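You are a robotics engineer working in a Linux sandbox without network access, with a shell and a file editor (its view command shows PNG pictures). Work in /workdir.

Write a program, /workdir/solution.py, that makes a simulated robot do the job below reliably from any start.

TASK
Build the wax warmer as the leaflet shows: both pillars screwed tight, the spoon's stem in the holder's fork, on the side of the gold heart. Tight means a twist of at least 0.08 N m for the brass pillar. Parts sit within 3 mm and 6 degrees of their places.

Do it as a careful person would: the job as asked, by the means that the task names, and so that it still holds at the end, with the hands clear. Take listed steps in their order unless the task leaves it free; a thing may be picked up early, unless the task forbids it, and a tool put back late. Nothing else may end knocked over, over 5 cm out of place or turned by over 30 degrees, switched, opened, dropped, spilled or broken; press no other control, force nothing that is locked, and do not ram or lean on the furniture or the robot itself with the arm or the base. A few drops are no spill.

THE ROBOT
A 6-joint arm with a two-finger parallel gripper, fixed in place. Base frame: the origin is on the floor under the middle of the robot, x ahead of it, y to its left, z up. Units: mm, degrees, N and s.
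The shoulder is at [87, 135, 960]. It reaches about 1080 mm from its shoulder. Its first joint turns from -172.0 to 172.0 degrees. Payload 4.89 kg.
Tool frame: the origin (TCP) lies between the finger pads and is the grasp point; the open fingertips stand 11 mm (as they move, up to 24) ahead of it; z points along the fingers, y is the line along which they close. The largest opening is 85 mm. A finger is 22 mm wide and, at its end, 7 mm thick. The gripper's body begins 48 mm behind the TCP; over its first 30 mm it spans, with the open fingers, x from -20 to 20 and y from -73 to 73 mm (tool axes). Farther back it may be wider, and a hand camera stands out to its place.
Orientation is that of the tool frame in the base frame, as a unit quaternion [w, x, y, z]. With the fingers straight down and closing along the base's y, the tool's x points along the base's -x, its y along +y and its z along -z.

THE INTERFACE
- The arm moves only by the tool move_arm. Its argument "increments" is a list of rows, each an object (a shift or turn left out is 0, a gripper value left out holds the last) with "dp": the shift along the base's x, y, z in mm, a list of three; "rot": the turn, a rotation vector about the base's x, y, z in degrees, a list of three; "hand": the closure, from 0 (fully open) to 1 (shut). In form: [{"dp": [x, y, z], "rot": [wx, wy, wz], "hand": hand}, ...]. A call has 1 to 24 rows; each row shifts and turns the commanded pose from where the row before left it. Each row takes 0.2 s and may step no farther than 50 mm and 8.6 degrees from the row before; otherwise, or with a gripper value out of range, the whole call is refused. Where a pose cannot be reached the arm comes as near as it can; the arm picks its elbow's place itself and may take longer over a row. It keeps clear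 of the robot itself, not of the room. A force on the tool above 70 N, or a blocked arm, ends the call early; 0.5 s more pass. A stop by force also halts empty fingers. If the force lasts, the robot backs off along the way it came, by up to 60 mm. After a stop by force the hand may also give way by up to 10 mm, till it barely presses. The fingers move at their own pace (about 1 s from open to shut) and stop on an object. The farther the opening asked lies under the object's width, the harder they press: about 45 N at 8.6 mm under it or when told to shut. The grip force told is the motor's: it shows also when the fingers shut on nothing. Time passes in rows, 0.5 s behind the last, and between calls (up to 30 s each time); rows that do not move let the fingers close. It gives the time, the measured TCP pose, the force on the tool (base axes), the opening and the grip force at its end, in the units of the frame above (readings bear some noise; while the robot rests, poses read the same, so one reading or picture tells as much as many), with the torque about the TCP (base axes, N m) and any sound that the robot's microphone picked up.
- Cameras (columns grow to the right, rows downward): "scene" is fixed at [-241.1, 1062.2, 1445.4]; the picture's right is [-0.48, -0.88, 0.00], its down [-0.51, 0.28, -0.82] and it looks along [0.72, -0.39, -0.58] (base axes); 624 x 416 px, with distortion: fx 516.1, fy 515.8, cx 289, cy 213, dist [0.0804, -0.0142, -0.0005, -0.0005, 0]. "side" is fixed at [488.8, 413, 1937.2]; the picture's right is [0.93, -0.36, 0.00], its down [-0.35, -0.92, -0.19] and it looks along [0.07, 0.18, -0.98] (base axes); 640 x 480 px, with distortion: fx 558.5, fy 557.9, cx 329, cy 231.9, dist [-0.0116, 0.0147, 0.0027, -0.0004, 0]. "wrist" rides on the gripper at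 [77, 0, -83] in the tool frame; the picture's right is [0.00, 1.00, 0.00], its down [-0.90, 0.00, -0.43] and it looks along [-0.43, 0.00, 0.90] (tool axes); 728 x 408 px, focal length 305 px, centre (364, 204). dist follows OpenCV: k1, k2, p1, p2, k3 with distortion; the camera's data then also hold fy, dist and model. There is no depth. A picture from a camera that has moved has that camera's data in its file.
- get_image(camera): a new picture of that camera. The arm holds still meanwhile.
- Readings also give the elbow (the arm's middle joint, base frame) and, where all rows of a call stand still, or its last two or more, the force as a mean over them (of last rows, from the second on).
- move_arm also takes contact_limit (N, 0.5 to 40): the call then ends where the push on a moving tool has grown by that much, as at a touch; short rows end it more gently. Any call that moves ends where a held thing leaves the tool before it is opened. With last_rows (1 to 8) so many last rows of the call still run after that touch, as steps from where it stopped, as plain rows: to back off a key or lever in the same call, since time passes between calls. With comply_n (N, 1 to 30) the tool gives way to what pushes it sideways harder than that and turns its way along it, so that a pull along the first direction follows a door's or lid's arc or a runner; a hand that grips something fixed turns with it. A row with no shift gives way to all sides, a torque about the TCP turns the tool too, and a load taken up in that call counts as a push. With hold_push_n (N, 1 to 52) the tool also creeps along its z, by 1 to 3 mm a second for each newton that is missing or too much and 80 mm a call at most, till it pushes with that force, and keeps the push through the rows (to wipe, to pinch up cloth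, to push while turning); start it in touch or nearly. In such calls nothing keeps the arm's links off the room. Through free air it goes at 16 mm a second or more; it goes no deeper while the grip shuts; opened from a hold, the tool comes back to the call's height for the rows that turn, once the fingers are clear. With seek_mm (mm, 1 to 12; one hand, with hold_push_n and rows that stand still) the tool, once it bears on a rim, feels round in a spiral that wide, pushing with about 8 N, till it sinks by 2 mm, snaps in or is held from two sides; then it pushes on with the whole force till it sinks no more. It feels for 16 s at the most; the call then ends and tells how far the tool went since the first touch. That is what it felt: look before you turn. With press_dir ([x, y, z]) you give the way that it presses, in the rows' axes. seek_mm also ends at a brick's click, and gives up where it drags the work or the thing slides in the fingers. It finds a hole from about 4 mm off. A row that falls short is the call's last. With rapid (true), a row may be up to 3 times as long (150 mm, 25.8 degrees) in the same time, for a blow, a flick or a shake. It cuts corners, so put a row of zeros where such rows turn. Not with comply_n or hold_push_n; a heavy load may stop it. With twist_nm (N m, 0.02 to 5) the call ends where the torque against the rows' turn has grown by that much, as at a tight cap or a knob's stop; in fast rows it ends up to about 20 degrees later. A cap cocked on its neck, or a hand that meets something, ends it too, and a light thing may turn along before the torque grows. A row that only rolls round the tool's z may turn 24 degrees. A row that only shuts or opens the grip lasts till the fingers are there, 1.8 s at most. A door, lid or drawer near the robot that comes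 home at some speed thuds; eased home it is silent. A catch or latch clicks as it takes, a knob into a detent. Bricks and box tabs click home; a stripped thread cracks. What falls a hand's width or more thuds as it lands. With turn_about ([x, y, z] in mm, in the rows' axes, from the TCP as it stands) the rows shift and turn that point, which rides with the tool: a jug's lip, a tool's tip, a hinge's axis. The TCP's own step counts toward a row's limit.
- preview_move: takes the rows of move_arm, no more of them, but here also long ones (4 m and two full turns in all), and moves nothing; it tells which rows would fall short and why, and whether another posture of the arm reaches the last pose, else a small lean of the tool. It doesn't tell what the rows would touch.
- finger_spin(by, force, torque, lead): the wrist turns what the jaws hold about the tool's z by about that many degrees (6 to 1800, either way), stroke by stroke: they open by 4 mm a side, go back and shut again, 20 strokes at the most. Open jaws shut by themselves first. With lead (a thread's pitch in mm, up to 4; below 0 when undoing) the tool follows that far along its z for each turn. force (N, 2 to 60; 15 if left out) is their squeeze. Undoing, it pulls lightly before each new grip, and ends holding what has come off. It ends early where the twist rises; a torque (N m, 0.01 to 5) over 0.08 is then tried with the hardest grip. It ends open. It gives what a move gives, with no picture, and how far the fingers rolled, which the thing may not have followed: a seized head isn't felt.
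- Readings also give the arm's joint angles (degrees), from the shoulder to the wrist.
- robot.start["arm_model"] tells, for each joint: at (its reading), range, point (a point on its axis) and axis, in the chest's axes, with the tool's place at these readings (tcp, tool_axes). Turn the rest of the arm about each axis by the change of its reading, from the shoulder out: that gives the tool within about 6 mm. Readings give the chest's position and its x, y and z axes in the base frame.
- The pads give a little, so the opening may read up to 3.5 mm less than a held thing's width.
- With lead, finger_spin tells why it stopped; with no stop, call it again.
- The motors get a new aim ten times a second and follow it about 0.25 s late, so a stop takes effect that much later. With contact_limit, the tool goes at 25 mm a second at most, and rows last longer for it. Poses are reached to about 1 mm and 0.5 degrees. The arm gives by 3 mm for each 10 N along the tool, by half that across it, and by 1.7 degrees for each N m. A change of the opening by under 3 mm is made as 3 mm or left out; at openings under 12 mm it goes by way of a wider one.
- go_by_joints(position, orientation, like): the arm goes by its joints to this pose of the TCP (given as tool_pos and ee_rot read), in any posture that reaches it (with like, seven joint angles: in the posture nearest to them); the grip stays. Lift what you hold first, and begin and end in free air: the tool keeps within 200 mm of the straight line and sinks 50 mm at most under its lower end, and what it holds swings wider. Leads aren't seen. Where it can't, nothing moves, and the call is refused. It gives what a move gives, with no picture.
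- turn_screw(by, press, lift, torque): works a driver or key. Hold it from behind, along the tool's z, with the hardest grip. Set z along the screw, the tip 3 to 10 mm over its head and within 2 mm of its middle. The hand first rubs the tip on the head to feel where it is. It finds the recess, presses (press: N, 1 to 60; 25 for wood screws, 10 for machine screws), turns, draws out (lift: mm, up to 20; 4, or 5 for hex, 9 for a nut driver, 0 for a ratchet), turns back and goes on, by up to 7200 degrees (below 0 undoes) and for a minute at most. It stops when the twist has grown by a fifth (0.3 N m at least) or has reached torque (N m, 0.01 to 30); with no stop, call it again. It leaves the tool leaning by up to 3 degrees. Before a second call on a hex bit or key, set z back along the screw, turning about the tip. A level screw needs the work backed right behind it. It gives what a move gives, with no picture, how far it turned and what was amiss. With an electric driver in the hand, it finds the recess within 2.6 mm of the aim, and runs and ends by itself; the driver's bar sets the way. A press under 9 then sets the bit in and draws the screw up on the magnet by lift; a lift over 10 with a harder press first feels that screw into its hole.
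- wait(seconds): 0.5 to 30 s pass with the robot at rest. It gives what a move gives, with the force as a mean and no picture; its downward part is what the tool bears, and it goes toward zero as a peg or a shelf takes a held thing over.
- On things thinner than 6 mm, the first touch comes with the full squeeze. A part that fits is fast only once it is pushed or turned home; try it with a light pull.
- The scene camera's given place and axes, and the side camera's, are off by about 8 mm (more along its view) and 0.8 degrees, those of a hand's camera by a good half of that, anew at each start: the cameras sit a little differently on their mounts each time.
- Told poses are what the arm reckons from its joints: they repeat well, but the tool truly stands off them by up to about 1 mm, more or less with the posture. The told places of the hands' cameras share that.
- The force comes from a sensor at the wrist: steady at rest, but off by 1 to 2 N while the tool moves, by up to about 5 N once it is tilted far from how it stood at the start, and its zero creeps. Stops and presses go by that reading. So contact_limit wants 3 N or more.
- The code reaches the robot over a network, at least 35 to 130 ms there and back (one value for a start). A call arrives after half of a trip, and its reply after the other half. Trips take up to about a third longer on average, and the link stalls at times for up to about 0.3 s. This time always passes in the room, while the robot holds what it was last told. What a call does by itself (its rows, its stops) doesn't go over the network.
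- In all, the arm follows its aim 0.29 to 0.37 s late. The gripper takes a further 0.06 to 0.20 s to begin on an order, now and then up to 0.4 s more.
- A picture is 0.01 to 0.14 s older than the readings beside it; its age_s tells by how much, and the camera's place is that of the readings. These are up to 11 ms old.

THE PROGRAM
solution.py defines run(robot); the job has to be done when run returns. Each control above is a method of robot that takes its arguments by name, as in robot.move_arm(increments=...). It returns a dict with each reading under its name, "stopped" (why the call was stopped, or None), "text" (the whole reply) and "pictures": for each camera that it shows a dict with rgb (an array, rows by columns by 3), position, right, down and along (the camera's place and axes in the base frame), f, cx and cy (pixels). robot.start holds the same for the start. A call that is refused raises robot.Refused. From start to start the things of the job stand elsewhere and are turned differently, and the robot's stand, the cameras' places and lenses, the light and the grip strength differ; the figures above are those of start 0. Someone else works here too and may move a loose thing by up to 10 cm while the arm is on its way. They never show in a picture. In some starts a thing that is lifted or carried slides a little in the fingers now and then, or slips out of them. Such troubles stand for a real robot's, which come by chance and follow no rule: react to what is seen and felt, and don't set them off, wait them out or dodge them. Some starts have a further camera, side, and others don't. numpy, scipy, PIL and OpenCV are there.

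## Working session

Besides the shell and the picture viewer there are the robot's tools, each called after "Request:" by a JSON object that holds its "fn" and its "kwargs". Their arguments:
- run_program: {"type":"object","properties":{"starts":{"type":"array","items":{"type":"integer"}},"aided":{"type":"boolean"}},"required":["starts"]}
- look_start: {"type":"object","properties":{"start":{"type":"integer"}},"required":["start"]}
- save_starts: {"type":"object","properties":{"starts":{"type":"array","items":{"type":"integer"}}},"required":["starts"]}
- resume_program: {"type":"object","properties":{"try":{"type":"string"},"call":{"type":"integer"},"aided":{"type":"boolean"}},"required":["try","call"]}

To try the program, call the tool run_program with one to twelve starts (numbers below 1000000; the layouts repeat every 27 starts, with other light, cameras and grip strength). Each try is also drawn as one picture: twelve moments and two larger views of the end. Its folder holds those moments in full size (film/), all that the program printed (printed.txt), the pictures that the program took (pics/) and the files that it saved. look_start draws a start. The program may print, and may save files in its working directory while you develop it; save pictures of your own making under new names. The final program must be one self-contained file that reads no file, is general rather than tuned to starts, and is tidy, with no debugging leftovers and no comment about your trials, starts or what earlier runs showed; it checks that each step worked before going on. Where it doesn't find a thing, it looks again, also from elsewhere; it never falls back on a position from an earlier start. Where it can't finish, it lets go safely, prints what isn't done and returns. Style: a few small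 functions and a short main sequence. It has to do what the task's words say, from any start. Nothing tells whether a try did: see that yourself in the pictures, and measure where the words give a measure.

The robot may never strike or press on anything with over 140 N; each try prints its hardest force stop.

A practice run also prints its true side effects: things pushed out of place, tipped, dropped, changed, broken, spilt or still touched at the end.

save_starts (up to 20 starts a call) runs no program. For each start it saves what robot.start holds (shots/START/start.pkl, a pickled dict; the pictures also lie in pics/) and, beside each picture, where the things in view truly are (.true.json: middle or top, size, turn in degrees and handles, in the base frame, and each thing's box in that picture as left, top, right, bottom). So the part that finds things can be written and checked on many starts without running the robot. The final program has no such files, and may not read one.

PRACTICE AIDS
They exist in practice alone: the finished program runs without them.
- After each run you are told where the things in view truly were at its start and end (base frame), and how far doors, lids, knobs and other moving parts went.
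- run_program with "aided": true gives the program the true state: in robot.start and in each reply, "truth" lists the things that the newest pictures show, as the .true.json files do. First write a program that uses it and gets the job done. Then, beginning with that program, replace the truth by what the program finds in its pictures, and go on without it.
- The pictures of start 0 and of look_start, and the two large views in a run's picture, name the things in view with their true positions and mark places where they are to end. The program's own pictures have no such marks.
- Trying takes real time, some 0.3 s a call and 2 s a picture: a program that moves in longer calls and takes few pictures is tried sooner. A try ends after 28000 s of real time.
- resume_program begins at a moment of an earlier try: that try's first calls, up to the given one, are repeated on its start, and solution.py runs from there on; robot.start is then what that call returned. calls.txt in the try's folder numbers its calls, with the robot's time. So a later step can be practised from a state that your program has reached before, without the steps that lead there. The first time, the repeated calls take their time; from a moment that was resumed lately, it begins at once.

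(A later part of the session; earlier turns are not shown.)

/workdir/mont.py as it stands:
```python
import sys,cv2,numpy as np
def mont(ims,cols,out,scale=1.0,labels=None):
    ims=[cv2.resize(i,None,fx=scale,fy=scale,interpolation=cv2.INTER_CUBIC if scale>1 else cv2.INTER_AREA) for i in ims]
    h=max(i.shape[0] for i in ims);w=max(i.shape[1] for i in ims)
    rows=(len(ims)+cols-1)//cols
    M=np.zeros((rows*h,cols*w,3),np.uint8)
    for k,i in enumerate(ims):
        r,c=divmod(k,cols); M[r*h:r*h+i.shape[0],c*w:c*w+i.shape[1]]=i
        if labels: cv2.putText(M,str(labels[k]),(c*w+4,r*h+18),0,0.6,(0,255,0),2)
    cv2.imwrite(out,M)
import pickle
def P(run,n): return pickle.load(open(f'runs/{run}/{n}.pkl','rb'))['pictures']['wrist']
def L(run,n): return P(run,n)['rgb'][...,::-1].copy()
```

```bash
cd /workdir; cat sm.py; cat off.py; ls runs | tail -8; cat runs/022_start5/log.txt | cut -c1-230
```

```text
"""summary of a run's logs"""
import sys,glob,re,numpy as np
def short(l): return re.sub(r'force: [^|]*\||finger_force: [^|]*\|?|; the commanded pose.*|tool x.*|stopped in row \d+: ','',l.rstrip())[:175]
for d in sorted(glob.glob(f'/workdir/runs/{sys.argv[1]}_start*'),key=lambda d:int(d.split('start')[1])):
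    L=open(d+'/log.txt').readlines(); s=d.split('start')[1]
    if len(sys.argv)>2:
        if s in sys.argv[2].split(','):
            for l in L:
                if re.search(sys.argv[3] if len(sys.argv)>3 else 'inspect|plan|in hand|lowered|pressed|sought|laid|!!|halt|SOUND',l): print(short(l))
        continue
    att=[l.split('] ')[1].strip() for l in L if re.search(r'\] (tea light|pillar|holder|spoon) \d+$',l)]
    n=[a for a,b in zip(att,att[1:]+[' 0']) if b.endswith(' 0')]
    f=lambda pat:[float(m.group(1)) for l in L if (m:=re.search(pat,l))]
    ins=[q for q in f(r'inspect \D+ ([\d.]+) ')]
    print(s,'rounds',''.join(a.split()[-1] for a in n),'| min insp %.2f'%min([q for q in ins if q>.45]+[1]),'rej',[q for q in ins if q<=.45],'| last look %.2f'%min(f(r'last look ([\d.]+)')+[1]),'| hand %.2f'%min(f(r'in hand ([\d.]+)')+[1]),'| survey %.2f'%min(f(r'survey \D+ ([\d.]+) ')+[1]),'| base %.2f'%min(f(r'base in survey ([\d.]+)')+[1]),'| seeks',sum('sought' in l for l in L),'staged',sum('laid' in l for l in L),'minplan %.0f'%min([max(map(float,m.group(1).split())) for l in L if (m:=re.search(r'plan \[(.*?)\]',l))]+[99]))
"""offline harness"""
import glob,pickle,sys,time,os
os.environ['OMP_NUM_THREADS']='1';os.environ['OPENBLAS_NUM_THREADS']='1'
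for f in sorted(glob.glob('/workdir/src/[a-e]*.py')): exec(compile(open(f).read(),f,'exec'))
from mont import mont
cv2.setNumThreads(1)
np.set_printoptions(precision=2,suppress=True,linewidth=190)
RUNS={int(r.split('start')[1]):r for r in sorted(glob.glob('runs/01[123]_start*'),key=lambda r:int(r.split('start')[1]))}
NOM=frame([77,0,-84],[-0.431,0,0.902],Y)
def O(r,n): return pickle.load(open(f'{r}/{n}.pkl','rb'))
def V(r,n,mount=pose()):
    o=O(r,n); v=View(o['pictures']['wrist'],mount); v.rgb=o['pictures']['wrist']['rgb']; v.o=o
    v.cover(moved(o['tool'],fingers(o['opening'])),4 if mount[0,3] else 22); return v
def truth(r,name):
    s={}
    for n in('survey0','survey1','survey2'):
        for t in O(r,n)['truth']:
            if t['name'].endswith(name): s[tuple(np.round(t['centre']))]=t
    return list(s.values())
def draw(v,items,S=3,pad=12,crop=True):
    im=v.rgb[...,::-1].copy(); im[v.clear<.5]=im[v.clear<.5]//2+np.uint8([70,0,0]); A=[]
    im=cv2.resize(im,None,fx=S,fy=S,interpolation=cv2.INTER_CUBIC)
    for part,T in items:
        for c,p in part.looks:
            W,P,_=v.outline(moved(T,p)); P=P[v.shows(W)]; A.append(P)
            for u in P:
                x,y=np.round((u+.5)*S-.5).astype(int); im[y:y+1+(S>2),x:x+1+(S>2)]=(255,255,0)
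    A=np.concatenate(A)
    if not crop or not len(A): return im
    lo=np.maximum((A.min(0)-pad)*S,0).astype(int); hi=((A.max(0)+pad)*S).astype(int)
    return im[lo[1]:hi[1],lo[0]:hi[0]]
def pmap(f,keys):
    import multiprocessing as mp
    with mp.get_context('fork').Pool(2) as p: return p.map(f,list(keys),1)
def say(*a): print(*a)

PART={p.name:p for p in(SPOON,HOLDER,LIGHT,PILLAR,BASE)}
def R(n): return f'/workdir/runs/{n}' if 'start' in n else sorted(glob.glob(f'/workdir/runs/{n}*'))[0]
def PV(r,n,mount=None):
    o=O(R(r),f'p{n}'); M=o['mount'] if mount is None else mount; v=View(o['pictures']['wrist'],M,moved(o['tool'],fingers(o['opening'])),1 if spot(M).any() else 7); v.rgb=o['pictures']['wrist']['rgb']; v.o=o
    return v
def show(r,n,S=1,crop=False,base=True,extra=()):
    v=PV(r,n); o=v.o; it=[(BASE,o['base'])]*base+[(PART[a],T) for a,T in o['built']+o['loose']]+list(extra)
    if o['held']: it.append((PART[o['held'][0]],o['tool']@o['held'][1]))
    return draw(v,it,S,crop=crop)
021_start22
021_start23
021_start24
021_start25
022_start18
022_start26
022_start5
022_start9
[8/p2] base first 0.76 0.76 [599.53 508.73 772.59] [ -0.59   0.94 -44.99] [2.82 3.06]
[40/p10] base 0.79 [597.75 511.91 775.52] [ -0.49   0.07 -45.01] mount [ 3.3  -2.02 -4.31] [-0.72  0.05  0.05] e[-0.3 -1.1  0.5] tilt 0/0
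[40/p10] tea light 0
[52/p13]   base in survey 0.86
[52/p13]   survey spoon 0.92 e[-0.2 -0.9 -0.2] tilt 10/9
[52/p13]   survey holder 0.72 e[-1.4  0.2 -3.7] tilt 0/0
[52/p13]   survey tea light 0.90 e[-0.8 -2.   0.4] tilt 25/23
[52/p13]   survey pillar 0.74 e[0.3 0.  1. ] tilt 85/86
[52/p13]   survey pillar 0.95 e[ 0.5 -0.6  1.1] tilt 86/87
[64/p16]   inspect tea light 0.97 e[-0.3 -1.   0.9] tilt 23/23 d[-94.1  99.4 -17.9] r[ -7.8  31.  150.9]
[64/p16]   plan [27.06  -inf] tilt 8.34 15.00 open 49 grasp [-5.21 -0.   30.95] tool x [-0.97  0.   -0.26]
[68/p17]   last look 0.95 d[ 0.1 -0.   0.2] r[ 0. -0. -0.]
[71/p17]   gripped d[-0.  -0.7 -0.9] r[ 0.2  0.1 -0.2] force: [0.1, -0.3, 1.0] | opening: 37.5 | finger_force: 7.4
[73/p17]   DROP tea light 6 15 [-48.  71.  19.]
[74/p17] !! The tea light: dropped on purpose.
[78/p17] tea light 1
[90/p20]   inspect tea light 0.25 e[-14.  -93.   -2.3] tilt 3/0 d[  2.3   2.  -18.8] r[   0.4   -4.2 -168.9]
[102/p23]   base in survey 0.82
[102/p23]   survey spoon 0.87 e[  3.4   3.1 -22.8] tilt 6/9
[102/p23]   survey holder 0.71 e[-0.4  0.9 -1.7] tilt 2/0
[102/p23]   survey tea light 1.00 e[ 1.  -0.6 -0.5] tilt 4/0
[102/p23]   survey pillar 0.78 e[ 0.4 -0.3  1.8] tilt 81/86
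[102/p23]   survey pillar 0.94 e[ 0.8  0.4 -0.7] tilt 87/86
[114/p26]   inspect tea light 0.96 e[ 0.4 -0.7  1.1] tilt 1/0 d[-52.9  78.  -15.5] r[0.7 0.3 1.5]
[114/p26]   plan [29.42  -inf] tilt 0.79 0.00 open 49 grasp [-0.   -0.   29.63] tool x [-1.  0. -0.]
[118/p27]   last look 1.00 d[-0.1  0.1 -0. ] r[-0. -0. -0.]
[121/p27]   gripped d[-0.  -0.1 -0.5] r[ 0.2 -0.3  0.2] force: [0.1, 0.4, 0.9] | opening: 37.2 | finger_force: 5.1
[123/p27]   DROP tea light 3 11 [-37.  59.  22.]
[124/p27] !! The tea light: dropped on purpose.
[128/p27] tea light 2
[140/p30]   inspect tea light 0.27 e[-15.3 -77.1  -4.2] tilt 15/12 d[  4.3  -0.1 -17.5] r[-10.7 -10.7  -3. ]
[152/p33]   base in survey 0.76
[152/p33]   survey spoon 0.77 e[ 10.7  -2.  -17.5] tilt 6/9
[152/p33]   survey holder 0.76 e[ 0.2 -0.3 -6.1] tilt 1/0
[152/p33]   survey tea light 0.97 e[ 0.3 -0.8  0.6] tilt 10/12
[152/p33]   survey pillar 0.97 e[ 0.6 -0.5  1.3] tilt 86/86
[152/p33]   survey pillar 0.83 e[ 1.6 -1.1 -0.6] tilt 83/86
[164/p36]   base now 0.65 d[0.1 0.  0.1] r[-0. -0.  0.] e[-0.2 -1.1  0.6] tilt 0/0
[164/p36]   inspect tea light 0.97 e[ 0.4 -0.8  1.3] tilt 11/12 d[-41.   65.3 -12.2] r[ -10.9  -12.6 -177.3]
[164/p36]   plan [28.24  -inf] tilt 10.71 0.00 open 49 grasp [ 0.    0.   29.63] tool x [ 0.87  0.5  -0.  ]
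[170/p37]   last look 0.99 d[-0.   0.1  0. ] r[-0.  0. -0.]
[173/p37]   gripped d[0.  0.9 0.1] r[-0.2 -0.3  0.3] force: [0.0, 0.5, 1.0] | opening: 37.5 | finger_force: 5.8
[175/p37]   DROP tea light 15 36 [-21.  46.  22.]
[176/p37] !! The tea light: dropped on purpose.
[180/p37] tea light 3
[192/p40]   inspect tea light 0.25 e[-16.5 -79.9  -3.1] tilt 27/12 d[  6.   -4.4 -15.8] r[  16.9  -34.2 -157.6]
[204/p43]   base in survey 0.86
[204/p43]   survey spoon 0.86 e[-0.2 -0.7  0.2] tilt 10/9
[204/p43]   survey holder 0.73 e[-1.5 -0.  -3.7] tilt 1/0
[204/p43]   survey tea light 0.91 e[-0.  -0.7 -0.3] tilt 23/154
[204/p43]   survey pillar 0.72 e[ 1.6 -0.6 -0.6] tilt 84/86
[204/p43]   survey pillar 0.95 e[ 0.6 -0.2  0.7] tilt 86/86
[216/p46]   inspect tea light 0.93 e[-0.1 -0.9 -0.3] tilt 24/154 d[-24.   96.1 -17.2] r[-23.3  -4.6 -18.2]
[216/p46]   plan [27.02  -inf] tilt 9.67 15.00 open 49 grasp [-5.03 -1.35 30.95] tool x [0.93 0.25 0.26]
[222/p47]   last look 0.77 d[ 0.1  0.2 -0. ] r[-0. -0.  0.]
[225/p47]   gripped d[-0.2 -0.2  0.2] r[-0.2  0.1  0.3] force: [0.3, 0.0, 1.6] | opening: 37.5 | finger_force: 5.1
[233/p48]   in hand 0.83 d[ 1.1 -0.1  0. ] r[-1.3  2.6  0. ] prior e[-1.3 -0.1 -0.3] tilt 0/177 fit e[-0.2 -1.1 -0.3] tilt 3/177
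[233/p48]   base now 0.65 d[-0.1  0.1 -0.1] r[ 0. -0.  0.] e[-0.2 -1.   0.6] tilt 0/0
[237/p48]   lowered d[-0.1 -0.3  1.1] r[ 0.3 -0.3  0.3] force: [0.4, 0.8, -0.2] | opening: 37.5 | finger_force: 7.7 | stopped in row 16: CONTACT
[238/p48]   pressed d[ 0.  -0.2 -1.1] r[ 0.3 -0.3  0.2] force: [-0.4, -0.7, 5.3] | opening: 37.5 | finger_force: 8.0
[241/p48] tea light 4
[253/p51]   base now 0.80 d[ 0.1 -0.  -0.1] r[-0. -0.  0.] e[-0.2 -1.1  0.4] tilt 0/0
[253/p51]   inspect tea light 1.00 e[ 0.4 -0.9 -1.8] tilt 8/172 d[ 0.8  1.6 -4.2] r[ 6.9 -4.   7.9]
[253/p51]   plan [29.32  -inf] tilt 7.95 0.00 open 49 grasp [ 0.   -0.   29.63] tool x [ 0.26 -0.97 -0.  ]
[257/p52]   last look 0.88 d[0.2 0.1 0.1] r[ 0.1  0.1 -0. ]
[260/p52]   gripped d[-0.5  0.1 -0.3] r[-0.3  0.2 -0. ] force: [0.5, 0.2, 3.0] | opening: 37.5 | finger_force: 7.3
[266/p53]   in hand 0.91 d[0.4 0.7 0.6] r[ 2.1 -0.1  0.1] prior e[-0.1 -1.3 -1.2] tilt 0/179 fit e[ 0.4 -0.9 -0.6] tilt 2/179
[266/p53]   base now 0.78 d[ 0.  -0.  -0.2] r[-0. -0. -0.] e[-0.2 -1.1  0.3] tilt 0/0
[270/p53]   lowered d[0.5 0.1 2.8] r[ 0.2 -0.  -0.3] force: [0.4, 0.4, 0.4] | opening: 38.0 | finger_force: 7.9 | stopped in row 14: CONTACT
[271/p53]   pressed d[-0.3  0.2 -0.7] r[ 0.3 -0.2 -0.3] force: [-2.2, -0.7, 6.4] | opening: 38.8 | finger_force: 10.0
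[274/p53] tea light 5
[286/p56]   base now 0.80 d[-0.2  0.1  0.3] r[-0. -0.  0.] e[-0.2 -0.9  0.5] tilt 0/0
[286/p56]   inspect tea light 0.99 e[-0.  -0.9 -0.7] tilt 8/172 d[ 0.8  0.9 -4.1] r[ 5.6 -5.1 -1. ]
[286/p56]   plan [29.33  -inf] tilt 7.54 0.00 open 49 grasp [-0.    0.   29.63] tool x [ 0.  1. -0.]
[290/p57]   last look 0.97 d[ 0.   0.2 -0.1] r[-0.1  0.  -0. ]
[293/p57]   gripped d[ 0.1 -0.1  1. ] r[-0.2  0.2 -0.1] force: [0.5, -0.1, 0.0] | opening: 37.5 | finger_force: 7.0
[299/p58]   in hand 0.95 d[ 0.3 -0.5  0.7] r[-2.1  0.   0.1] prior e[-0.3 -0.9 -2.7] tilt 0/180 fit e[ 0.  -1.2 -2. ] tilt 2/180
[299/p58]   base now 0.54 d[ 0.1 -0.1 -0.2] r[-0. -0. -0.] e[-0.2 -1.   0.4] tilt 0/0
[303/p58]   lowered d[ 0.1 -0.1 -1.6] r[-0.3  0.1  0. ] force: [0.3, 0.1, 1.0] | opening: 37.5 | finger_force: 7.5 | stopped in row 18: CONTACT
[304/p58]   pressed d[ 0.4 -0.  -1.7] r[-0.3  0.1 -0.1] force: [-2.5, -1.3, 9.2] | opening: 37.5 | finger_force: 7.1
[307/p58] tea light 6
[319/p61]   base now 0.79 d[0.  0.2 0.2] r[-0. -0.  0.] e[-0.1 -0.9  0.5] tilt 0/0
[319/p61]   inspect tea light 1.00 e[ 0.5 -0.6 -1.3] tilt 1/180 d[ 0.3  0.8 -6.8] r[ 0.6 -0.5 -1.9]
[319/p61] pillar 0
[331/p64]   base in survey 0.88
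[331/p64]   survey spoon 0.86 e[-0.6 -0.4  0.6] tilt 10/9
[331/p64]   survey holder 0.72 e[-1.6  0.2 -3.2] tilt 1/0
[331/p64]   survey pillar 0.77 e[0.7 0.2 1.5] tilt 85/86
[331/p64]   survey pillar 0.96 e[ 0.6 -0.4  1.4] tilt 85/86
[343/p67]   inspect pillar 0.97 e[ 0.8 -0.3  0.9] tilt 86/86 d[-162.1  -42.2   -7.8] r[-64.6  57.2  -5.5]
[343/p67]   plan [22.56  -inf] tilt 26.30 60.00 open 26 grasp [-16.95   2.08  36.86] tool x [ 0.5  -0.06  0.87]
[347/p68]   last look 0.95 d[ 0.1  0.1 -0.1] r[ 0.  -0.1  0. ]
[350/p68]   gripped d[ 0.4 -0.3 -0. ] r[-0.1 -0.   0.2] force: [1.1, -0.7, 1.1] | opening: 16.0 | finger_force: 27.1
[352/p68]   DROP pillar 7 14 [-23.  42.  18.]
[353/p68] !! The pillar: dropped on purpose.
[357/p68] pillar 1
[371/p71]   inspect pillar 0.15 e[-11.2 -99.2  41.3] tilt 4/86 d[48.   3.7  2.4] r[3.3 1.4 6.8]
[383/p74]   base in survey 0.80
[383/p74]   survey spoon 0.85 e[  3.7   3.2 -24.3] tilt 6/9
[383/p74]   survey holder 0.75 e[-0.2  0.6 -1.6] tilt 2/0
[383/p74]   survey pillar 0.68 e[ 1.1 -1.1  2.9] tilt 99/86
[383/p74]   survey pillar 0.82 e[ 0.4 -0.5  1. ] tilt 87/86
[395/p77]   base now 0.68 d[-0.1 -0.1  0.1] r[-0. -0.  0.] e[-0.2 -1.   0.6] tilt 0/0
[395/p77]   inspect pillar 0.82 e[ 0.3 -1.1  1. ] tilt 87/86 d[-36.5  58.   -7.5] r[-59.7  62.8  -3.1]
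[395/p77]   plan [21.53  -inf] tilt 26.65 60.00 open 26 grasp [-16.95   2.08  36.86] tool x [-0.5   0.06 -0.87]
[399/p78]   last look 0.71 d[0.1 0.4 0. ] r[ 0.1 -0.  -0. ]
[402/p78]   gripped d[-0.3 -0.9  0.2] r[-0.3  0.2  0.1] force: [0.0, 0.4, 1.1] | opening: 16.0 | finger_force: 27.3
[404/p78]   DROP pillar 12 13 [48. 34. 22.]
[405/p78] !! The pillar: dropped on purpose.
[409/p78] pillar 2
[421/p81]   inspect pillar 0.16 e[-71.2 -31.7  41.5] tilt 4/86 d[48.   3.5  2.5] r[ 3.3  2.4 -5. ]
[433/p84]   base in survey 0.83
[433/p84]   survey spoon 0.90 e[ 12.3  -3.5 -24.8] tilt 5/9
[433/p84]   survey holder 0.73 e[ 0.5  0.3 -5.7] tilt 2/0
[433/p84]   survey pillar 0.74 e[-1.8 -0.2  1.3] tilt 88/86
[433/p84]   survey pillar 0.84 e[ 1.4 -0.4  0.5] tilt 84/86
[445/p87]   inspect pillar 0.85 e[-0.2 -0.8  1.9] tilt 87/86 d[ 119.9 -129.   -15.7] r[ 88.  -38.6 -77.2]
[445/p87]   plan [23.68  -inf] tilt 26.64 60.00 open 26 grasp [-15.66  -1.92  36.11] tool x [0.5  0.06 0.87]
[449/p88]   last look 0.88 d[ 0.4 -0.   0.3] r[-0.1 -0.  -0. ]
[452/p88]   gripped d[0.6 0.4 0.2] r[-0.2 -0.2  0.1] force: [0.7, 0.3, -0.8] | opening: 15.5 | finger_force: 26.3
[454/p88]   DROP pillar 16 26 [ 66. -15.  27.]
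[455/p88] !! The pillar: dropped on purpose.
[459/p88] pillar 3
[471/p91]   inspect pillar 0.17 e[-63.4 -24.7  42.3] tilt 19/86 d[45.9  2.2  5. ] r[-16.2  10.3  20.9]
[483/p94]   base in survey 0.85
[483/p94]   survey spoon 0.84 e[-0.1 -0.5  0.9] tilt 9/9
[483/p94]   survey holder 0.68 e[-1.4  0.2 -3.7] tilt 1/0
[483/p94]   survey pillar 0.81 e[ 2.4  0.  -0.1] tilt 85/86
[483/p94]   survey pillar 0.71 e[-0.5  0.2  2.1] tilt 90/86
[495/p97]   base now 0.52 d[0.1 0.2 0.1] r[ 0. -0.  0.] e[-0.  -0.9  0.7] tilt 0/0
[495/p97]   inspect pillar 0.83 e[ 0.5 -0.7  1.2] tilt 86/86 d[49.5 58.6 -7.7] r[-10.5  87.1  34.3]
[495/p97]   plan [16.32  -inf] tilt 16.23 70.00 open 33.80 grasp [-15.34   1.88  58.62] tool x [-0.34  0.04 -0.94]
[499/p98]   last look 0.76 d[ 0.   0.1 -0.1] r[-0.  0. -0.]
[502/p98]   gripped d[0.2 0.1 0.2] r[ 0.2  0.2 -0.1] force: [0.4, -1.0, 1.3] | opening: 22.5 | finger_force: 26.7
[504/p98]   DROP pillar 10 13 [62. 74. 15.]
[505/p98] !! The pillar: dropped on purpose.
[509/p98] pillar 4
[521/p101]   inspect pillar 0.14 e[-72.1 -31.5  40.9] tilt 5/86 d[47.9  3.5  1.9] r[4.8 0.5 9.1]
[533/p104]   base in survey 0.88
[533/p104]   survey spoon 0.89 e[  3.9   3.3 -23.7] tilt 7/9
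[533/p104]   survey holder 0.67 e[-0.   0.3 -1.1] tilt 4/0
[533/p104]   survey pillar 0.74 e[-11.6 -11.4   0.3] tilt 76/86
[533/p104]   survey pillar 0.63 e[-65.2 -81.1  29.1] tilt 9/86
[545/p107]   inspect pillar 0.28 e[-55.9 -86.6  34.6] tilt 24/86 d[ -0.9 -30.4  -1.7] r[-14.5  19.3  16.4]
[557/p110]   inspect pillar 0.68 e[-0.4 -0.7  0.9] tilt 82/86 d[131.3  98.6 -19.6] r[-53.7  72.1  76.5]
[557/p110]   plan [ -inf 27.64] tilt 18.49 12.30 open 26 grasp [-19.42   0.    23.58] tool x [ 0.17  0.   -0.98]
[561/p111]   last look 0.60 d[ 0.1  0.2 -0. ] r[0. 0. 0.]
[564/p111]   gripped d[-0.  -0.5  0.2] r[-0.1 -0.  -0. ] force: [0.3, 0.7, -0.2] | opening: 15.5 | finger_force: 26.7
[572/p111]   laid down 0 0 d[-0.8  0.2 12. ] r[-0.1  0.3  0. ] force: [-0.1, 0.0, 0.1] | opening: 15.5 | finger_force: 27.0 | stopped in row 18: CONTACT
< truncated lines 218-292 >
...4]   base in survey 0.70
[874/p164]   survey spoon 0.86 e[  3.9   3.  -22.9] tilt 6/9
[874/p164]   survey holder 0.66 e[ 0.4  1.8 -4.2] tilt 8/9
[886/p167]   base now 0.79 d[-0.  -0.1 -0.1] r[-0. -0. -0.] e[ 0.5 -1.2  0.2] tilt 0/0
[886/p167]   inspect holder 0.63 e[ 0.2  2.  -2.2] tilt 8/9 d[18.  10.3  6.7] r[-1.3  8.1 33.6]
[886/p167]   plan [13.25  -inf] tilt 22.99 16.00 open 59 grasp [ 3.93 -3.93 21.89] tool x [-0.68  0.68  0.28]
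[890/p168]   last look 0.59 d[-0.  -0.4  0.1] r[-0.  -0.  -0.3]
[893/p168]   gripped d[-0.1  0.4 -0.3] r[ 0.1  0.1 -0.3] force: [0.4, -0.2, 1.2] | opening: 47.2 | finger_force: 26.5 | hardest press of base, trunk or arm so far: 81 N | stops so far: 3
[895/p168]   DROP holder 1 9 [26. 10. 80.]
[896/p168] !! The holder: dropped on purpose.
[900/p168] holder 2
[912/p171]   inspect holder 0.22 e[-20.    6.6  40.7] tilt 16/9 d[ 1.3  1.1 49.7] r[ -0.7 -25.4 178. ]
[924/p174]   base in survey 0.63
[924/p174]   survey spoon 0.81 e[ 11.8  -4.2 -23.7] tilt 6/9
[924/p174]   survey holder 0.65 e[ 0.5  0.2 -1.5] tilt 2/0
[936/p177]   base now 0.71 d[0.6 0.1 0.1] r[-0.  -0.1 -0.1] e[-0.  -0.5  0.3] tilt 0/0
[936/p177]   inspect holder 0.62 e[1.  0.5 0.1] tilt 3/0 d[24.  39.5 -0.2] r[-2.5 -0.3  6.1]
[936/p177]   plan [16.94  -inf] tilt 2.54 0.00 open 34 grasp [50.    0.   24.43] tool x [ 0.94  0.34 -0.  ]
[940/p178]   last look 0.42 d[ 0.2  0.2 -0.1] r[-0.   0.1  0.1]
[943/p178]   gripped d[ 0.3 -0.5  0.7] r[-0.1  0.2  0.1] force: [0.0, -0.4, 0.6] | opening: 21.5 | finger_force: 26.4 | hardest press of base, trunk or arm so far: 81 N | stops so far: 3
[945/p178]   DROP holder 1 6 [24. 41. 75.]
[946/p178] !! The holder: dropped on purpose.
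[950/p178] holder 3
[962/p181]   inspect holder 0.22 e[-19.7   7.1  40.5] tilt 3/9 d[ 0.5  0.3 49.2] r[   0.1    5.5 -179.8]
[974/p184]   base in survey 0.70
[974/p184]   survey spoon 0.86 e[-0.7 -0.5  0.7] tilt 11/9
[974/p184]   survey holder 0.64 e[ 0.   0.8 -1.6] tilt 0/0
[986/p187]   base now 0.69 d[ 0.  -0.   0.1] r[-0. -0. -0.] e[-0.  -0.5  0.5] tilt 0/0
[986/p187]   inspect holder 0.63 e[ 1.   0.9 -1.2] tilt 0/0 d[25.8 37.9 -1.7] r[ 0.1 -0.2  8.1]
[986/p187]   plan [8.14 -inf] tilt 15.76 16.00 open 34 grasp [55.68  2.07 23.58] tool x [-0.9  -0.33  0.28]
[990/p188]   last look 0.58 d[ 0.2 -0.   0.1] r[ 0.   0.  -0.2]
[993/p188]   gripped d[ 0.6  1.  -0.1] r[-0.2 -0.   0. ] force: [0.1, -0.8, 0.9] | opening: 21.5 | finger_force: 26.9 | hardest press of base, trunk or arm so far: 81 N | stops so far: 3
[995/p188]   DROP holder 1 6 [31. 40. 77.]
[996/p188] !! The holder: dropped on purpose.
[1000/p188] holder 4
[1012/p191]   inspect holder 0.27 e[-19.8   7.5  40.7] tilt 5/9 d[ 0.2 -0.3 49.3] r[-5.  -0.3 -0.1]
[1024/p194]   base in survey 0.65
[1024/p194]   survey spoon 0.88 e[  3.8   3.4 -22.9] tilt 6/9
[1024/p194]   survey holder 0.65 e[ 0.8 -0.5 -3.2] tilt 17/18
[1036/p197]   base now 0.68 d[-0.   0.1  0. ] r[-0. -0.  0.] e[ 0.  -0.4  0.5] tilt 0/0
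[1036/p197]   inspect holder 0.66 e[ 0.6  0.3 -2.5] tilt 17/18 d[30.9 51.7 -5.7] r[-17.   -0.    1.4]
[1036/p197]   plan [14.49 17.49] tilt 17.02 0.00 open 34 grasp [50.   -0.   24.43] tool x [-0.94 -0.34 -0.  ]
[1040/p198]   last look 0.56 d[0.1 0.1 0.2] r[ 0.1 -0.1 -0.1]
[1043/p198]   gripped d[ 0.5 -0.6  0.6] r[ 0.   0.  -0.1] force: [0.9, 0.2, 1.6] | opening: 21.5 | finger_force: 26.8 | hardest press of base, trunk or arm so far: 81 N | stops so far: 3
[1045/p198]   DROP holder 7 13 [35. -9. 86.]
[1046/p198] !! The holder: dropped on purpose.
[1050/p198] holder 5
[1062/p201]   inspect holder 0.22 e[-20.1   6.5  40.5] tilt 7/9 d[ 0.7 -0.1 49.1] r[ -0.1 -11.7 179.1]
[1074/p204]   base in survey 0.77
[1074/p204]   survey spoon 0.87 e[ 11.8  -4.  -24.8] tilt 7/9
[1074/p204]   survey holder 0.64 e[-2.5  2.6  9.6] tilt 19/12
[1086/p207]   base now 0.77 d[ 0.1 -0.3 -0.1] r[-0. -0. -0.] e[-0.2 -0.7  0.4] tilt 0/0
[1086/p207]   inspect holder 0.56 e[ 2.9  1.  -2.7] tilt 15/12 d[56.9 -3.3  0.1] r[-6.3 13.4 -5.9]
[1086/p207]   plan [18.15  -inf] tilt 14.81 0.00 open 59 grasp [-0.    0.   22.67] tool x [ 0.71  0.71 -0.  ]
[1090/p208]   last look 0.48 d[-0.5 -0.7  0.3] r[ 0.1 -0.3 -0.3]
[1093/p208]   gripped d[ 0.2  0.2 -1.8] r[ 0.1  0.  -0.2] force: [0.6, -0.5, 3.5] | opening: 47.5 | finger_force: 26.4 | hardest press of base, trunk or arm so far: 81 N | stops so far: 3
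[1095/p208]   DROP holder 2 7 [61. -2. 77.]
[1096/p208] !! The holder: dropped on purpose.
[1100/p208] holder 6
[1114/p211]   inspect holder 0.20 e[-19.9   7.1  41.9] tilt 7/9 d[ 0.4  0.8 50.6] r[ 7.4 -0.3  0.1]
[1126/p214]   base in survey 0.75
[1126/p214]   survey spoon 0.87 e[-0.4 -0.8  0.2] tilt 10/9
[1126/p214]   survey holder 0.60 e[ -1.2  16.9 -31.4] tilt 14/0
[1138/p217]   inspect holder 0.19 e[  1.9  17.4 -32.1] tilt 15/0 d[ 39.4  18.4 -32.3] r[ -5.5  14.4 -25.5]
[1138/p217] !! The holder: it is nowhere to be seen.
[1142/p217] holder 7
[1154/p220]   inspect holder 0.22 e[-20.2   6.2  40.2] tilt 12/9 d[ 0.7  0.3 49. ] r[  0.5 -19.2 178.4]
[1166/p223]   base in survey 0.71
[1166/p223]   survey spoon 0.90 e[  4.1   3.5 -23.4] tilt 5/9
[1166/p223]   survey holder 0.61 e[  3.2   9.6 -14.8] tilt 2/0
[1178/p226]   base now 0.73 d[ 0.   0.1 -0.2] r[-0. -0.  0.] e[-0.1 -0.6  0.1] tilt 0/0
[1178/p226]   inspect holder 0.54 e[ 1.6  0.6 -0.8] tilt 2/0 d[52.6  6.3 -0.9] r[ -1.6  -0.5 -31.7]
[1178/p226]   plan [17.95  -inf] tilt 1.68 0.00 open 34 grasp [50.    0.   24.43] tool x [-1.  0. -0.]
[1182/p227]   last look 0.52 d[ 0.2 -0.4 -0.1] r[0.  0.  0.2]
[1185/p227]   gripped d[ 0.1 -1.1  0.4] r[-0. -0.  0.] force: [0.2, -0.3, 0.4] | opening: 22.8 | finger_force: 27.1 | hardest press of base, trunk or arm so far: 81 N | stops so far: 3
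[1191/p228]   in hand 0.58 d[ 17.6   0.2 -35.4] r[  1.2 -39.6   0.3] prior e[-6.4  9.4 34.2] tilt 0/43 fit e[ 3.5 -0.4 -2.6] tilt 40/43
[1191/p228]   base now 0.68 d[ 0.   0.1 -0. ] r[-0.  0.  0.] e[-0.  -0.6  0.1] tilt 0/0
[1195/p229]   in hand 0.66 d[ 15.8   1.  -29.1] r[ -2.2 -42.3  -1.2] prior e[-6.3  7.2 28.5] tilt 0/42 fit e[ 2.7 -0.3 -2.3] tilt 42/42
[1195/p229]   base now 0.63 d[ 0.3 -0.  -0.1] r[-0. -0.  0.] e[ 0.2 -0.8 -0. ] tilt 0/0
[1195/p229] !! The holder: it has slid too far in the fingers.
[1200/p229]   laid down 0 -12 d[-0.3 -0.1 -5.3] r[ 0.4 -0.3  0.2] force: [3.4, -2.5, 0.4] | opening: 0.0 | finger_force: 22.0 | hardest press of base, trunk or arm so far: 81 N | stops so far: 3 | stopped in row 22: the held thing
[1203/p229] holder 8
[1215/p232]   inspect holder 0.22 e[-5.8  7.4 -1.4] tilt 6/42 d[-0.1  0.7 49.7] r[   0.9    9.1 -179.7]
[1227/p235]   base in survey 0.83
[1227/p235]   survey spoon 0.86 e[ 11.1  -3.7 -23.1] tilt 6/9
[1227/p235]   survey holder 0.74 e[ 4.3 -0.8 -2.4] tilt 2/0
[1239/p238]   inspect holder 0.68 e[ 3.6 -0.3 -0.2] tilt 1/0 d[  -6.1 -144.4  -25.2] r[ -1.2   0.5 -42.8]
[1239/p238]   plan [25.5 -inf] tilt 1.26 0.00 open 59 grasp [ 0.   -0.   22.67] tool x [ 0.71 -0.71 -0.  ]
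[1243/p239]   last look 0.65 d[0.4 0.1 0.1] r[ 0.1  0.  -0. ]
[1246/p239]   gripped d[-1.3 -0.5 -5.8] r[ 0.1 -0.4  0.1] force: [1.0, -2.1, 11.7] | opening: 0.0 | finger_force: 17.2 | hardest press of base, trunk or arm so far: 81 N | stops so far: 3
[1246/p239] !! The holder: the fingers did not close on it as they should.
[1250/p239] holder 9
[1262/p242]   inspect holder 0.23 e[-5.7  7.6 -0.8] tilt 6/42 d[-0.2 -0.3 50.3] r[  -0.4   -9.3 -179.4]
[1274/p245]   base in survey 0.87
[1274/p245]   survey spoon 0.91 e[-0.3 -0.9  0.4] tilt 10/9
[1274/p245]   survey holder 0.69 e[ 4.7 -0.1  0.3] tilt 3/0
[1286/p248]   inspect holder 0.69 e[ 4.  -0.  -0.4] tilt 1/0 d[ -24.4 -144.   -25.4] r[ -1.4   0.4 -42.6]
[1286/p248]   plan [24.5 -inf] tilt 1.47 0.00 open 59 grasp [ 0.   -0.   22.67] tool x [-0.71 -0.71 -0.  ]
[1290/p249]   last look 0.61 d[ 0.2 -0.1  0. ] r[ 0.  -0.   0.2]
[1293/p249]   gripped d[ 0.4  0.  -0.4] r[ 0.1 -0.   0.2] force: [0.7, -0.9, 0.5] | opening: 47.2 | finger_force: 27.0 | hardest press of base, trunk or arm so far: 81 N | stops so far: 3
[1299/p250]   in hand 0.66 d[ 0.  -0.6 -0.9] r[ 1.  -1.8 -1.2] prior e[ 2.9  1.4 -0.3] tilt 0/2 fit e[ 2.2  1.  -1.1] tilt 2/2
[1299/p250]   base now 0.70 d[ 0.   0.1 -0. ] r[-0.  0.  0.] e[ 0.3 -0.7 -0. ] tilt 0/0
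[1303/p250]   lowered d[-0.  -0.  -0.9] r[-0.4 -0.6 -0.2] force: [0.2, -0.1, 0.0] | opening: 47.2 | finger_force: 26.9 | hardest press of base, trunk or arm so far: 81 N | stops so far: 3 | stopped in row 22: CONTACT
[1304/p250]   pressed d[ 0.2 -0.  -1. ] r[-0.4 -0.1 -0.2] force: [-0.5, -0.6, 5.2] | opening: 47.2 | finger_force: 26.1 | hardest press of base, trunk or arm so far: 81 N | stops so far: 3
[1307/p250] holder 10
[1319/p253]   base now 0.72 d[-0.  -0.1  0.1] r[ 0. -0.  0.] e[ 0.2 -0.8  0.1] tilt 0/0
[1319/p253]   inspect holder 0.65 e[ 1.9  0.8 -2. ] tilt 1/0 d[ 0.1 -0.4 52.9] r[ 0.4 -0.4  0.4]
[1319/p253] spoon 0
[1331/p256]   base in survey 0.83
[1331/p256]   survey spoon 0.91 e[-0.7 -0.9  0.8] tilt 10/9
[1343/p259]   inspect spoon 0.87 e[-0.6 -1.   0.7] tilt 9/9 d[288.3 -60.3  -1.4] r[  1.8  12.4 151.8]
[1343/p259]   plan [27.39  -inf] tilt 1.26 10.00 open 23 grasp [ -0.   -64.4   20.43] tool x [ 0.    0.98 -0.17]
[1347/p260]   last look 0.82 d[ 0.1 -0.  -0.1] r[ 0.  -0.  -0.1]
[1350/p260]   gripped d[ 0.1 -0.2  0.8] r[-0.1 -0.1  0.1] force: [0.3, -0.1, 0.1] | opening: 12.5 | finger_force: 26.8 | hardest press of base, trunk or arm so far: 81 N | stops so far: 3
[1352/p260]   DROP spoon 12 19 [54. 14. 93.]
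[1353/p260] !! The spoon: dropped on purpose.
[1357/p260] spoon 1
[1369/p263]   inspect spoon 0.23 e[-102.2   51.3   59.7] tilt 2/49 d[-0.1 -0.2 59.5] r[-0.2  1.6 -1. ]
[1381/p266]   base in survey 0.76
[1381/p266]   survey spoon 0.71 e[-0.5 -0.9  0.1] tilt 52/49
[1393/p269]   base now 0.66 d[-0.2 -0.   0.4] r[-0.  -0.  -0.1] e[-0.  -0.7  0.5] tilt 0/0
[1393/p269]   inspect spoon 0.75 e[-0.  -0.9  0.6] tilt 49/49 d[84.9 28.1  4.1] r[-9.1 49.  36.8]
[1393/p269]   plan [25.5 -inf] tilt 6.90 48.00 open 23 grasp [-12.82 -68.    11.54] tool x [ 0. -1. -0.]
[1397/p270]   last look 0.70 d[-0.   0.1 -0.1] r[-0.1  0.   0. ]
[1400/p270]   gripped d[0.5 0.6 0.1] r[ 0.   0.3 -0. ] force: [0.0, -0.4, 0.7] | opening: 12.0 | finger_force: 27.0 | hardest press of base, trunk or arm so far: 81 N | stops so far: 3
[1402/p270]   DROP spoon 5 13 [58. 13. 93.]
[1403/p270] !! The spoon: dropped on purpose.
[1407/p270] spoon 2
[1419/p273]   inspect spoon 0.24 e[-76.6  56.5  65.6] tilt 5/13 d[ 0.   0.3 58.6] r[-4.5  1.8 -6. ]
[1431/p276]   base in survey 0.75
[1431/p276]   survey spoon 0.78 e[ 1.  -0.3 -0.3] tilt 12/13
[1443/p279]   base now 0.65 d[-0.  -0.1 -0. ] r[-0. -0.  0.] e[-0.1 -0.7  0.4] tilt 0/0
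[1443/p279]   inspect spoon 0.79 e[ 0.4 -0.6  0.5] tilt 12/13 d[86.5 14.   1.2] r[ 4.9 11.1  6.3]
[1443/p279]   plan [27.38  -inf] tilt 5.58 12.00 open 23 grasp [ -3.59 -92.    16.87] tool x [ 0. -1. -0.]
[1447/p280]   last look 0.81 d[ 0.1 -0.  -0. ] r[0. 0. 0.]
[1450/p280]   gripped d[ 0.1  0.5 -0.5] r[-0.1  0.  -0.1] force: [0.3, -0.4, 0.1] | opening: 12.0 | finger_force: 26.6 | hardest press of base, trunk or arm so far: 81 N | stops so far: 3
[1452/p280]   DROP spoon 6 8 [  0.   0. 100.]
[1453/p280] !! The spoon: dropped on purpose.
[1457/p280] spoon 3
[1469/p283]   inspect spoon 0.25 e[-1.4 37.3 57.8] tilt 1/18 d[ 0.2 -0.4 59. ] r[0.8 0.9 2.5]
[1481/p286]   base in survey 0.78
[1481/p286]   survey spoon 0.86 e[ 1.1 -1.1  0.5] tilt 17/18
[1493/p289]   base now 0.77 d[ 0.2 -0.1 -0. ] r[-0. -0. -0.] e[-0.  -0.8  0.4] tilt 0/0
[1493/p289]   inspect spoon 0.89 e[ 0.8 -1.5  1. ] tilt 18/18 d[ 50.  -34.   14.7] r[ 16.8  -5.5 -27.7]
[1493/p289]   plan [30.01  -inf] tilt 7.58 10.00 open 23 grasp [ -0.   -65.    16.99] tool x [-0.   -0.98  0.17]
[1497/p290]   last look 0.84 d[-0.1  0.   0.1] r[0.1 0.  0.1]
[1500/p290]   gripped d[ 0.4  0.4 -0. ] r[-0.  -0.3  0.1] force: [0.4, -0.2, 0.2] | opening: 12.5 | finger_force: 27.0 | hardest press of base, trunk or arm so far: 81 N | stops so far: 3
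[1502/p290]   DROP spoon 6 9 [11. -2. 94.]
[1503/p290] !! The spoon: dropped on purpose.
[1507/p290] spoon 4
[1519/p293]   inspect spoon 0.28 e[ 4.9 38.  58.8] tilt 1/18 d[-0.1 -0.1 59.4] r[-0.   0.6  9.6]
[1531/p296]   base in survey 0.78
[1531/p296]   survey spoon 0.81 e[ 0.5 -0.7  0.7] tilt 19/18
[1543/p299]   base now 0.76 d[-0.1 -0.1 -0.1] r[-0. -0.  0.] e[-0.1 -0.8  0.3] tilt 0/0
[1543/p299]   inspect spoon 0.89 e[ 0.5 -0.2  0.9] tilt 17/18 d[ 43.5 -34.5  14.7] r[ 17.1  -3.1 -17.2]
[1543/p299]   plan [29.78  -inf] tilt 17.26 0.00 open 23 grasp [ -0.   -68.    17.25] tool x [ 0. -1. -0.]
[1547/p300]   last look 0.83 d[-0.1  0.   0.3] r[0.2 0.  0.2]
[1550/p300]   gripped d[ 0.5 -0.3 -0.1] r[ 0.1 -0.3 -0.1] force: [0.9, -0.2, 0.1] | opening: 12.5 | finger_force: 26.1 | hardest press of base, trunk or arm so far: 81 N | stops so far: 3
[1552/p300]   DROP spoon 1 7 [ 41. -40.  76.]
[1553/p300] !! The spoon: dropped on purpose.
[1557/p300] spoon 5
[1569/p303]   inspect spoon 0.27 e[ 4.9 43.4 61.6] tilt 4/18 d[-0.3  0.2 59.2] r[ -4.    1.6 -10.6]
[1581/p306]   base in survey 0.70
[1581/p306]   survey spoon 0.87 e[-0.7 -0.2  0.3] tilt 24/18
[1593/p309]   base now 0.75 d[ 0.   0.1 -0.1] r[-0. -0.  0.] e[-0.1 -0.8  0.2] tilt 0/0
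[1593/p309]   inspect spoon 0.87 e[ 0.1 -0.9  0.8] tilt 18/18 d[ 31.  -38.8  14.8] r[ 17.   -4.8 -16.6]
[1593/p309]   plan [29.64  -inf] tilt 12.03 15.57 open 23 grasp [  3.53 -65.    16.61] tool x [ 0.04 -0.98  0.17]
[1597/p310]   last look 0.84 d[0.2 0.  0.1] r[0.1 0.  0. ]
[1600/p310]   gripped d[-0.1 -0.1  0.2] r[ 0.  -0.1 -0. ] force: [0.9, -0.6, -0.2] | opening: 12.0 | finger_force: 26.7 | hardest press of base, trunk or arm so far: 81 N | stops so far: 3
[1602/p310]   DROP spoon 2 7 [ 34. -42.  86.]
[1603/p310] !! The spoon: dropped on purpose.
[1607/p310] spoon 6
[1619/p313]   inspect spoon 0.28 e[ 6.9 31.5 58. ] tilt 2/18 d[ 0.  -0.1 59.2] r[ 0.3  1.6 15.5]
[1631/p316]   base in survey 0.85
[1631/p316]   survey spoon 0.64 e[-0.5 -1.4 -9.8] tilt 3/180
[1643/p319]   inspect spoon 0.61 e[-0.1 -0.6 -8.5] tilt 4/180 d[ 83.  -74.9 -15.5] r[  0.2   3.6 -41.8]
[1643/p319]   plan [29.44  -inf] tilt 3.50 0.00 open 23 grasp [ -0.   -80.    17.25] tool x [ 0.  1. -0.]
[1647/p320]   last look 0.47 d[-0.  -0.1  0. ] r[ 0.  -0.  -0.1]
[1650/p320]   gripped d[-0.1  0.2 -0.5] r[-0.3  0.1 -0.2] force: [0.1, -0.8, 0.7] | opening: 12.5 | finger_force: 26.4 | hardest press of base, trunk or arm so far: 81 N | stops so far: 3
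[1658/p321]   in hand 0.55 d[  0.4 -53.5 -78.5] r[-61.2  64.1 -48.1] prior e[-0.1 -0.1 -8. ] tilt 0/176 fit e[-19.  -13.5 -40.3] tilt 85/176
[1658/p321]   base now 0.71 d[ 0.1 -0.  -0.1] r[-0. -0.  0.] e[-0.  -0.9  0. ] tilt 0/0
[1658/p321] !! The spoon: it has slid too far in the fingers.
[1665/p321] spoon 7
[1677/p324]   base now 0.75 d[ 0.1 -0.   0.2] r[-0. -0.  0.] e[ 0.  -0.9  0.2] tilt 0/0
[1677/p324]   inspect spoon 0.60 e[ 0.  -0.9 -6.2] tilt 2/180 d[ 0.1  0.6 64. ] r[ 0.5 -1.7 -0.2]
[1677/p324] !! The wax warmer is built.
```

```bash
cd /workdir; awk -F'[[/]' '$2>=572 && $2<=870' runs/022_start5/log.txt | grep -v -E 'survey (spoon|holder)|base (now|in)|last look' | sed -E 's/force: \[[^]]*\] \|//; s/tool x.*//' | cut -c1-260 | head -70
```

```text
[572/p111]   laid down 0 0 d[-0.8  0.2 12. ] r[-0.1  0.3  0. ]  opening: 15.5 | finger_force: 27.0 | stopped in row 18: CONTACT
[575/p111] pillar 5
[587/p114]   inspect pillar 0.78 e[0.4 0.  1.3] tilt 86/86 d[   2.9 -137.8  -16.7] r[ 66.2  67.5 -73.8]
[587/p114]   plan [22.32  -inf] tilt 16.05 70.00 open 26 grasp [-17.12   0.    33.23] 
[594/p115]   gripped d[-0.1  0.2 -0.7] r[ 0.1 -0.   0.1]  opening: 16.0 | finger_force: 26.7
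[600/p116]   in hand 0.82 d[-0.  -1.3  0.7] r[-0.8  2.  -0. ] prior e[-0.6 -2.3 -0.2] tilt 0/0 fit e[ 0.6 -1.4  0.5] tilt 2/0
[604/p116]   lowered d[-0.5 -1.6 21.2] r[-0.2 -0.5 -0.1]  opening: 16.0 | finger_force: 26.5 | the forearm leant on something, up to 81 N | hardest press of base, trunk or arm so far: 81 N | stops so far: 1 | stopped in row 12: the arm was blocked (forearm on 
[605/p116]   pressed d[-1.4 -3.6 22. ] r[ 0.  -1.2 -0.2]  opening: 16.0 | finger_force: 27.1 | the forearm leant on something, up to 78 N | hardest press of base, trunk or arm so far: 81 N | stops so far: 2 | stopped in row 8: the arm was blocked (forearm on s
[606/p116]   sought d[-2.8 -5.8 22.7] r[ 0.1 -1.7 -0.3]  opening: 16.0 | finger_force: 26.7 | the forearm leant on something, up to 78 N | hardest press of base, trunk or arm so far: 81 N | stops so far: 3 | stopped in row 8: the arm was blocked (forearm on so
[609/p116] pillar 6
[621/p119]   inspect pillar 0.25 e[  1.5   6.5 -24.8] tilt 11/0 d[48.3  2.4  1.8] r[-9.1 -5.9 -4.4]
[633/p122]   survey pillar 0.72 e[ 0.1 -0.2  1. ] tilt 89/86
[633/p122]   survey pillar 0.73 e[ 0.7  0.5 -1.5] tilt 93/87
[645/p125]   inspect pillar 0.73 e[ 0.8 -0.5  0.7] tilt 91/87 d[ 30.2 -24.6  10.7] r[-73.   71.8  81.2]
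[645/p125]   plan [ -inf 13.59] tilt 15.33 7.76 open 33.80 grasp [-20.01  -4.99  56.64] 
[654/p126]   gripped d[ 0.1  0.1 -0.2] r[ 0.3 -0.2  0.2]  opening: 22.0 | finger_force: 26.7 | hardest press of base, trunk or arm so far: 81 N | stops so far: 3
[660/p126]   laid down 0 0 d[ 0.6  0.1 -1.6] r[ 0.  -0.3 -0.4]  opening: 22.0 | finger_force: 27.1 | hardest press of base, trunk or arm so far: 81 N | stops so far: 3 | stopped in row 22: CONTACT
[663/p126] pillar 7
[675/p129]   inspect pillar 0.80 e[-0.  -0.2  1.5] tilt 86/87 d[   1.  -140.8  -16. ] r[ 58.5  78.1 -83.6]
[675/p129]   plan [23.32  -inf] tilt 36.29 50.00 open 26 grasp [-15.1    0.    39.67] 
[682/p130]   gripped d[-1.  -0.2  0.5] r[-0.1  0.1  0.2]  opening: 15.5 | finger_force: 26.8 | hardest press of base, trunk or arm so far: 81 N | stops so far: 3
[688/p131]   in hand 0.86 d[ 2.2 -0.3  1. ] r[-0.5  0.3 -0.1] prior e[-2.2  0.5 -1.3] tilt 0/1 fit e[-0.1 -0.7 -0.4] tilt 1/1
[692/p131]   lowered d[ 0.1 -0.5 -1.1] r[-0.1  0.2  0.2]  opening: 15.5 | finger_force: 27.3 | hardest press of base, trunk or arm so far: 81 N | stops so far: 3 | stopped in row 16: CONTACT
[693/p131]   pressed d[-0.  -0.4 -1.4] r[-0.2 -0.6 -0.2]  opening: 15.5 | finger_force: 26.8 | hardest press of base, trunk or arm so far: 81 N | stops so far: 3
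[696/p131] pillar 8
[710/p134]   inspect pillar 0.84 e[ 0.2 -0.4 -0.7] tilt 1/0 d[49.4  0.5  4.4] r[  1.7  -0.7 179.9]
[716/p134]   spun d[-0.7  0.3 -1.2] r[  -0.2   -0.4 -169.7]  opening: 34.8 | finger_force: 0.0 | hardest press of base, trunk or arm so far: 81 N | stops so far: 3 | fingers rolled: 1070.0 | strokes: 7
[717/p134]   spun d[-0.1  0.5 -2.4] r[ -0.5  -0.1 -22.8]  opening: 34.5 | finger_force: 0.1 | hardest press of base, trunk or arm so far: 81 N | stops so far: 3 | fingers rolled: 361.0 | strokes: 5 | stopped: the twist at the wrist rose to the torque asked for
[719/p134] pillar 9
[731/p137]   inspect pillar 0.79 e[ 0.4 -0.3 -0.5] tilt 1/0 d[49.4  0.5 -0.4] r[  1.3  -0.2 179.3]
[731/p137] pillar 0
[743/p140]   survey pillar 0.66 e[ 4.8 -2.7 -3.8] tilt 84/86
[755/p143]   inspect pillar 0.74 e[ 0.  -0.1  0.7] tilt 87/86 d[115.5  -2.3  -7.5] r[ 38.8  78.8 -26.4]
[755/p143]   plan [19.24  -inf] tilt 26.92 60.00 open 26 grasp [-18.24   2.24  31.61] 
[762/p144]   gripped d[ 0.5 -0.1  0.6] r[0.2 0.2 0.2]  opening: 16.0 | finger_force: 26.5 | hardest press of base, trunk or arm so far: 81 N | stops so far: 3
[768/p145]   in hand 0.88 d[-0.7 -0.1  0.3] r[0.  1.6 0.2] prior e[-0.8 -0.1 -0.7] tilt 0/0 fit e[-0.6 -0.3 -0.5] tilt 1/0
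[772/p145]   lowered d[ 0.5 -0.3  4.3] r[-0.1  0.2  0.1]  opening: 16.0 | finger_force: 26.8 | hardest press of base, trunk or arm so far: 81 N | stops so far: 3 | stopped in row 12: CONTACT
[773/p145]   pressed d[ 0.3 -0.3  4.2] r[ 0.  -0.2  0.1]  opening: 16.0 | finger_force: 26.5 | hardest press of base, trunk or arm so far: 81 N | stops so far: 3
[774/p145]   sought d[-0.9  0.6 -0.5] r[-0.5  0.6 -0. ]  opening: 16.0 | finger_force: 26.5 | the tool went since the first touch: [-1.3, 1.0, -4.7] | hardest press of base, trunk or arm so far: 81 N | stops so far: 3 | stopped in row 8: it sank and bears agai
[777/p145] pillar 1
[791/p148]   inspect pillar 0.85 e[ 0.2 -0.3 -1.2] tilt 1/0 d[-51.1   0.3   4. ] r[ 0.1  1.3 -2.2]
[797/p148]   spun d[-0.9  0.1 -3. ] r[   0.8    0.3 -159.9]  opening: 34.5 | finger_force: 0.0 | hardest press of base, trunk or arm so far: 81 N | stops so far: 3 | fingers rolled: 1060.0 | strokes: 7
[798/p148]   spun d[-0.8  0.4 -3.4] r[ -0.2  -0.2 -11.2]  opening: 34.5 | finger_force: 0.1 | hardest press of base, trunk or arm so far: 81 N | stops so far: 3 | fingers rolled: 381.0 | strokes: 6 | stopped: the twist at the wrist rose to the torque asked for
[800/p148] pillar 2
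[812/p151]   inspect pillar 0.78 e[ 0.4 -0.3 -1.4] tilt 0/0 d[-50.4   0.4  -1.1] r[  0.7  -0.1 174.7]
[812/p151] holder 0
[836/p157]   inspect holder 0.69 e[-2.  -1.  -0.2] tilt 1/0 d[159.8  41.5  -8.4] r[  1.5   0.2 120. ]
[836/p157]   plan [25.95  -inf] tilt 1.27 0.00 open 59 grasp [-0.    0.   21.67] 
[843/p158]   gripped d[ 0.2  0.1 -0.7] r[0.1 0.1 0.2]  opening: 47.2 | finger_force: 26.8 | hardest press of base, trunk or arm so far: 81 N | stops so far: 3
[845/p158]   DROP holder 14 17 [10.  4. 80.]
[846/p158] !! The holder: dropped on purpose.
[850/p158] holder 1
[862/p161]   inspect holder 0.23 e[-20.4   8.1  41.2] tilt 4/9 d[-0.  -0.2 50. ] r[-4.  -0.4 -0.1]
```

```bash
cd /workdir; ls runs/022_start5 | grep -v pkl; ls runs/022_start5/film; grep -n -i -E "stop|block" runs/022_start5/calls.txt | head -20
```

```text
calls.txt
film
film.png
log.txt
pics
printed.txt
solution.py
00_0s.png
01_50s.png
02_104s.png
03_191s.png
04_307s.png
05_477s.png
06_701s.png
07_864s.png
08_1166s.png
09_1512s.png
10_1865s.png
11_2288s.png
```

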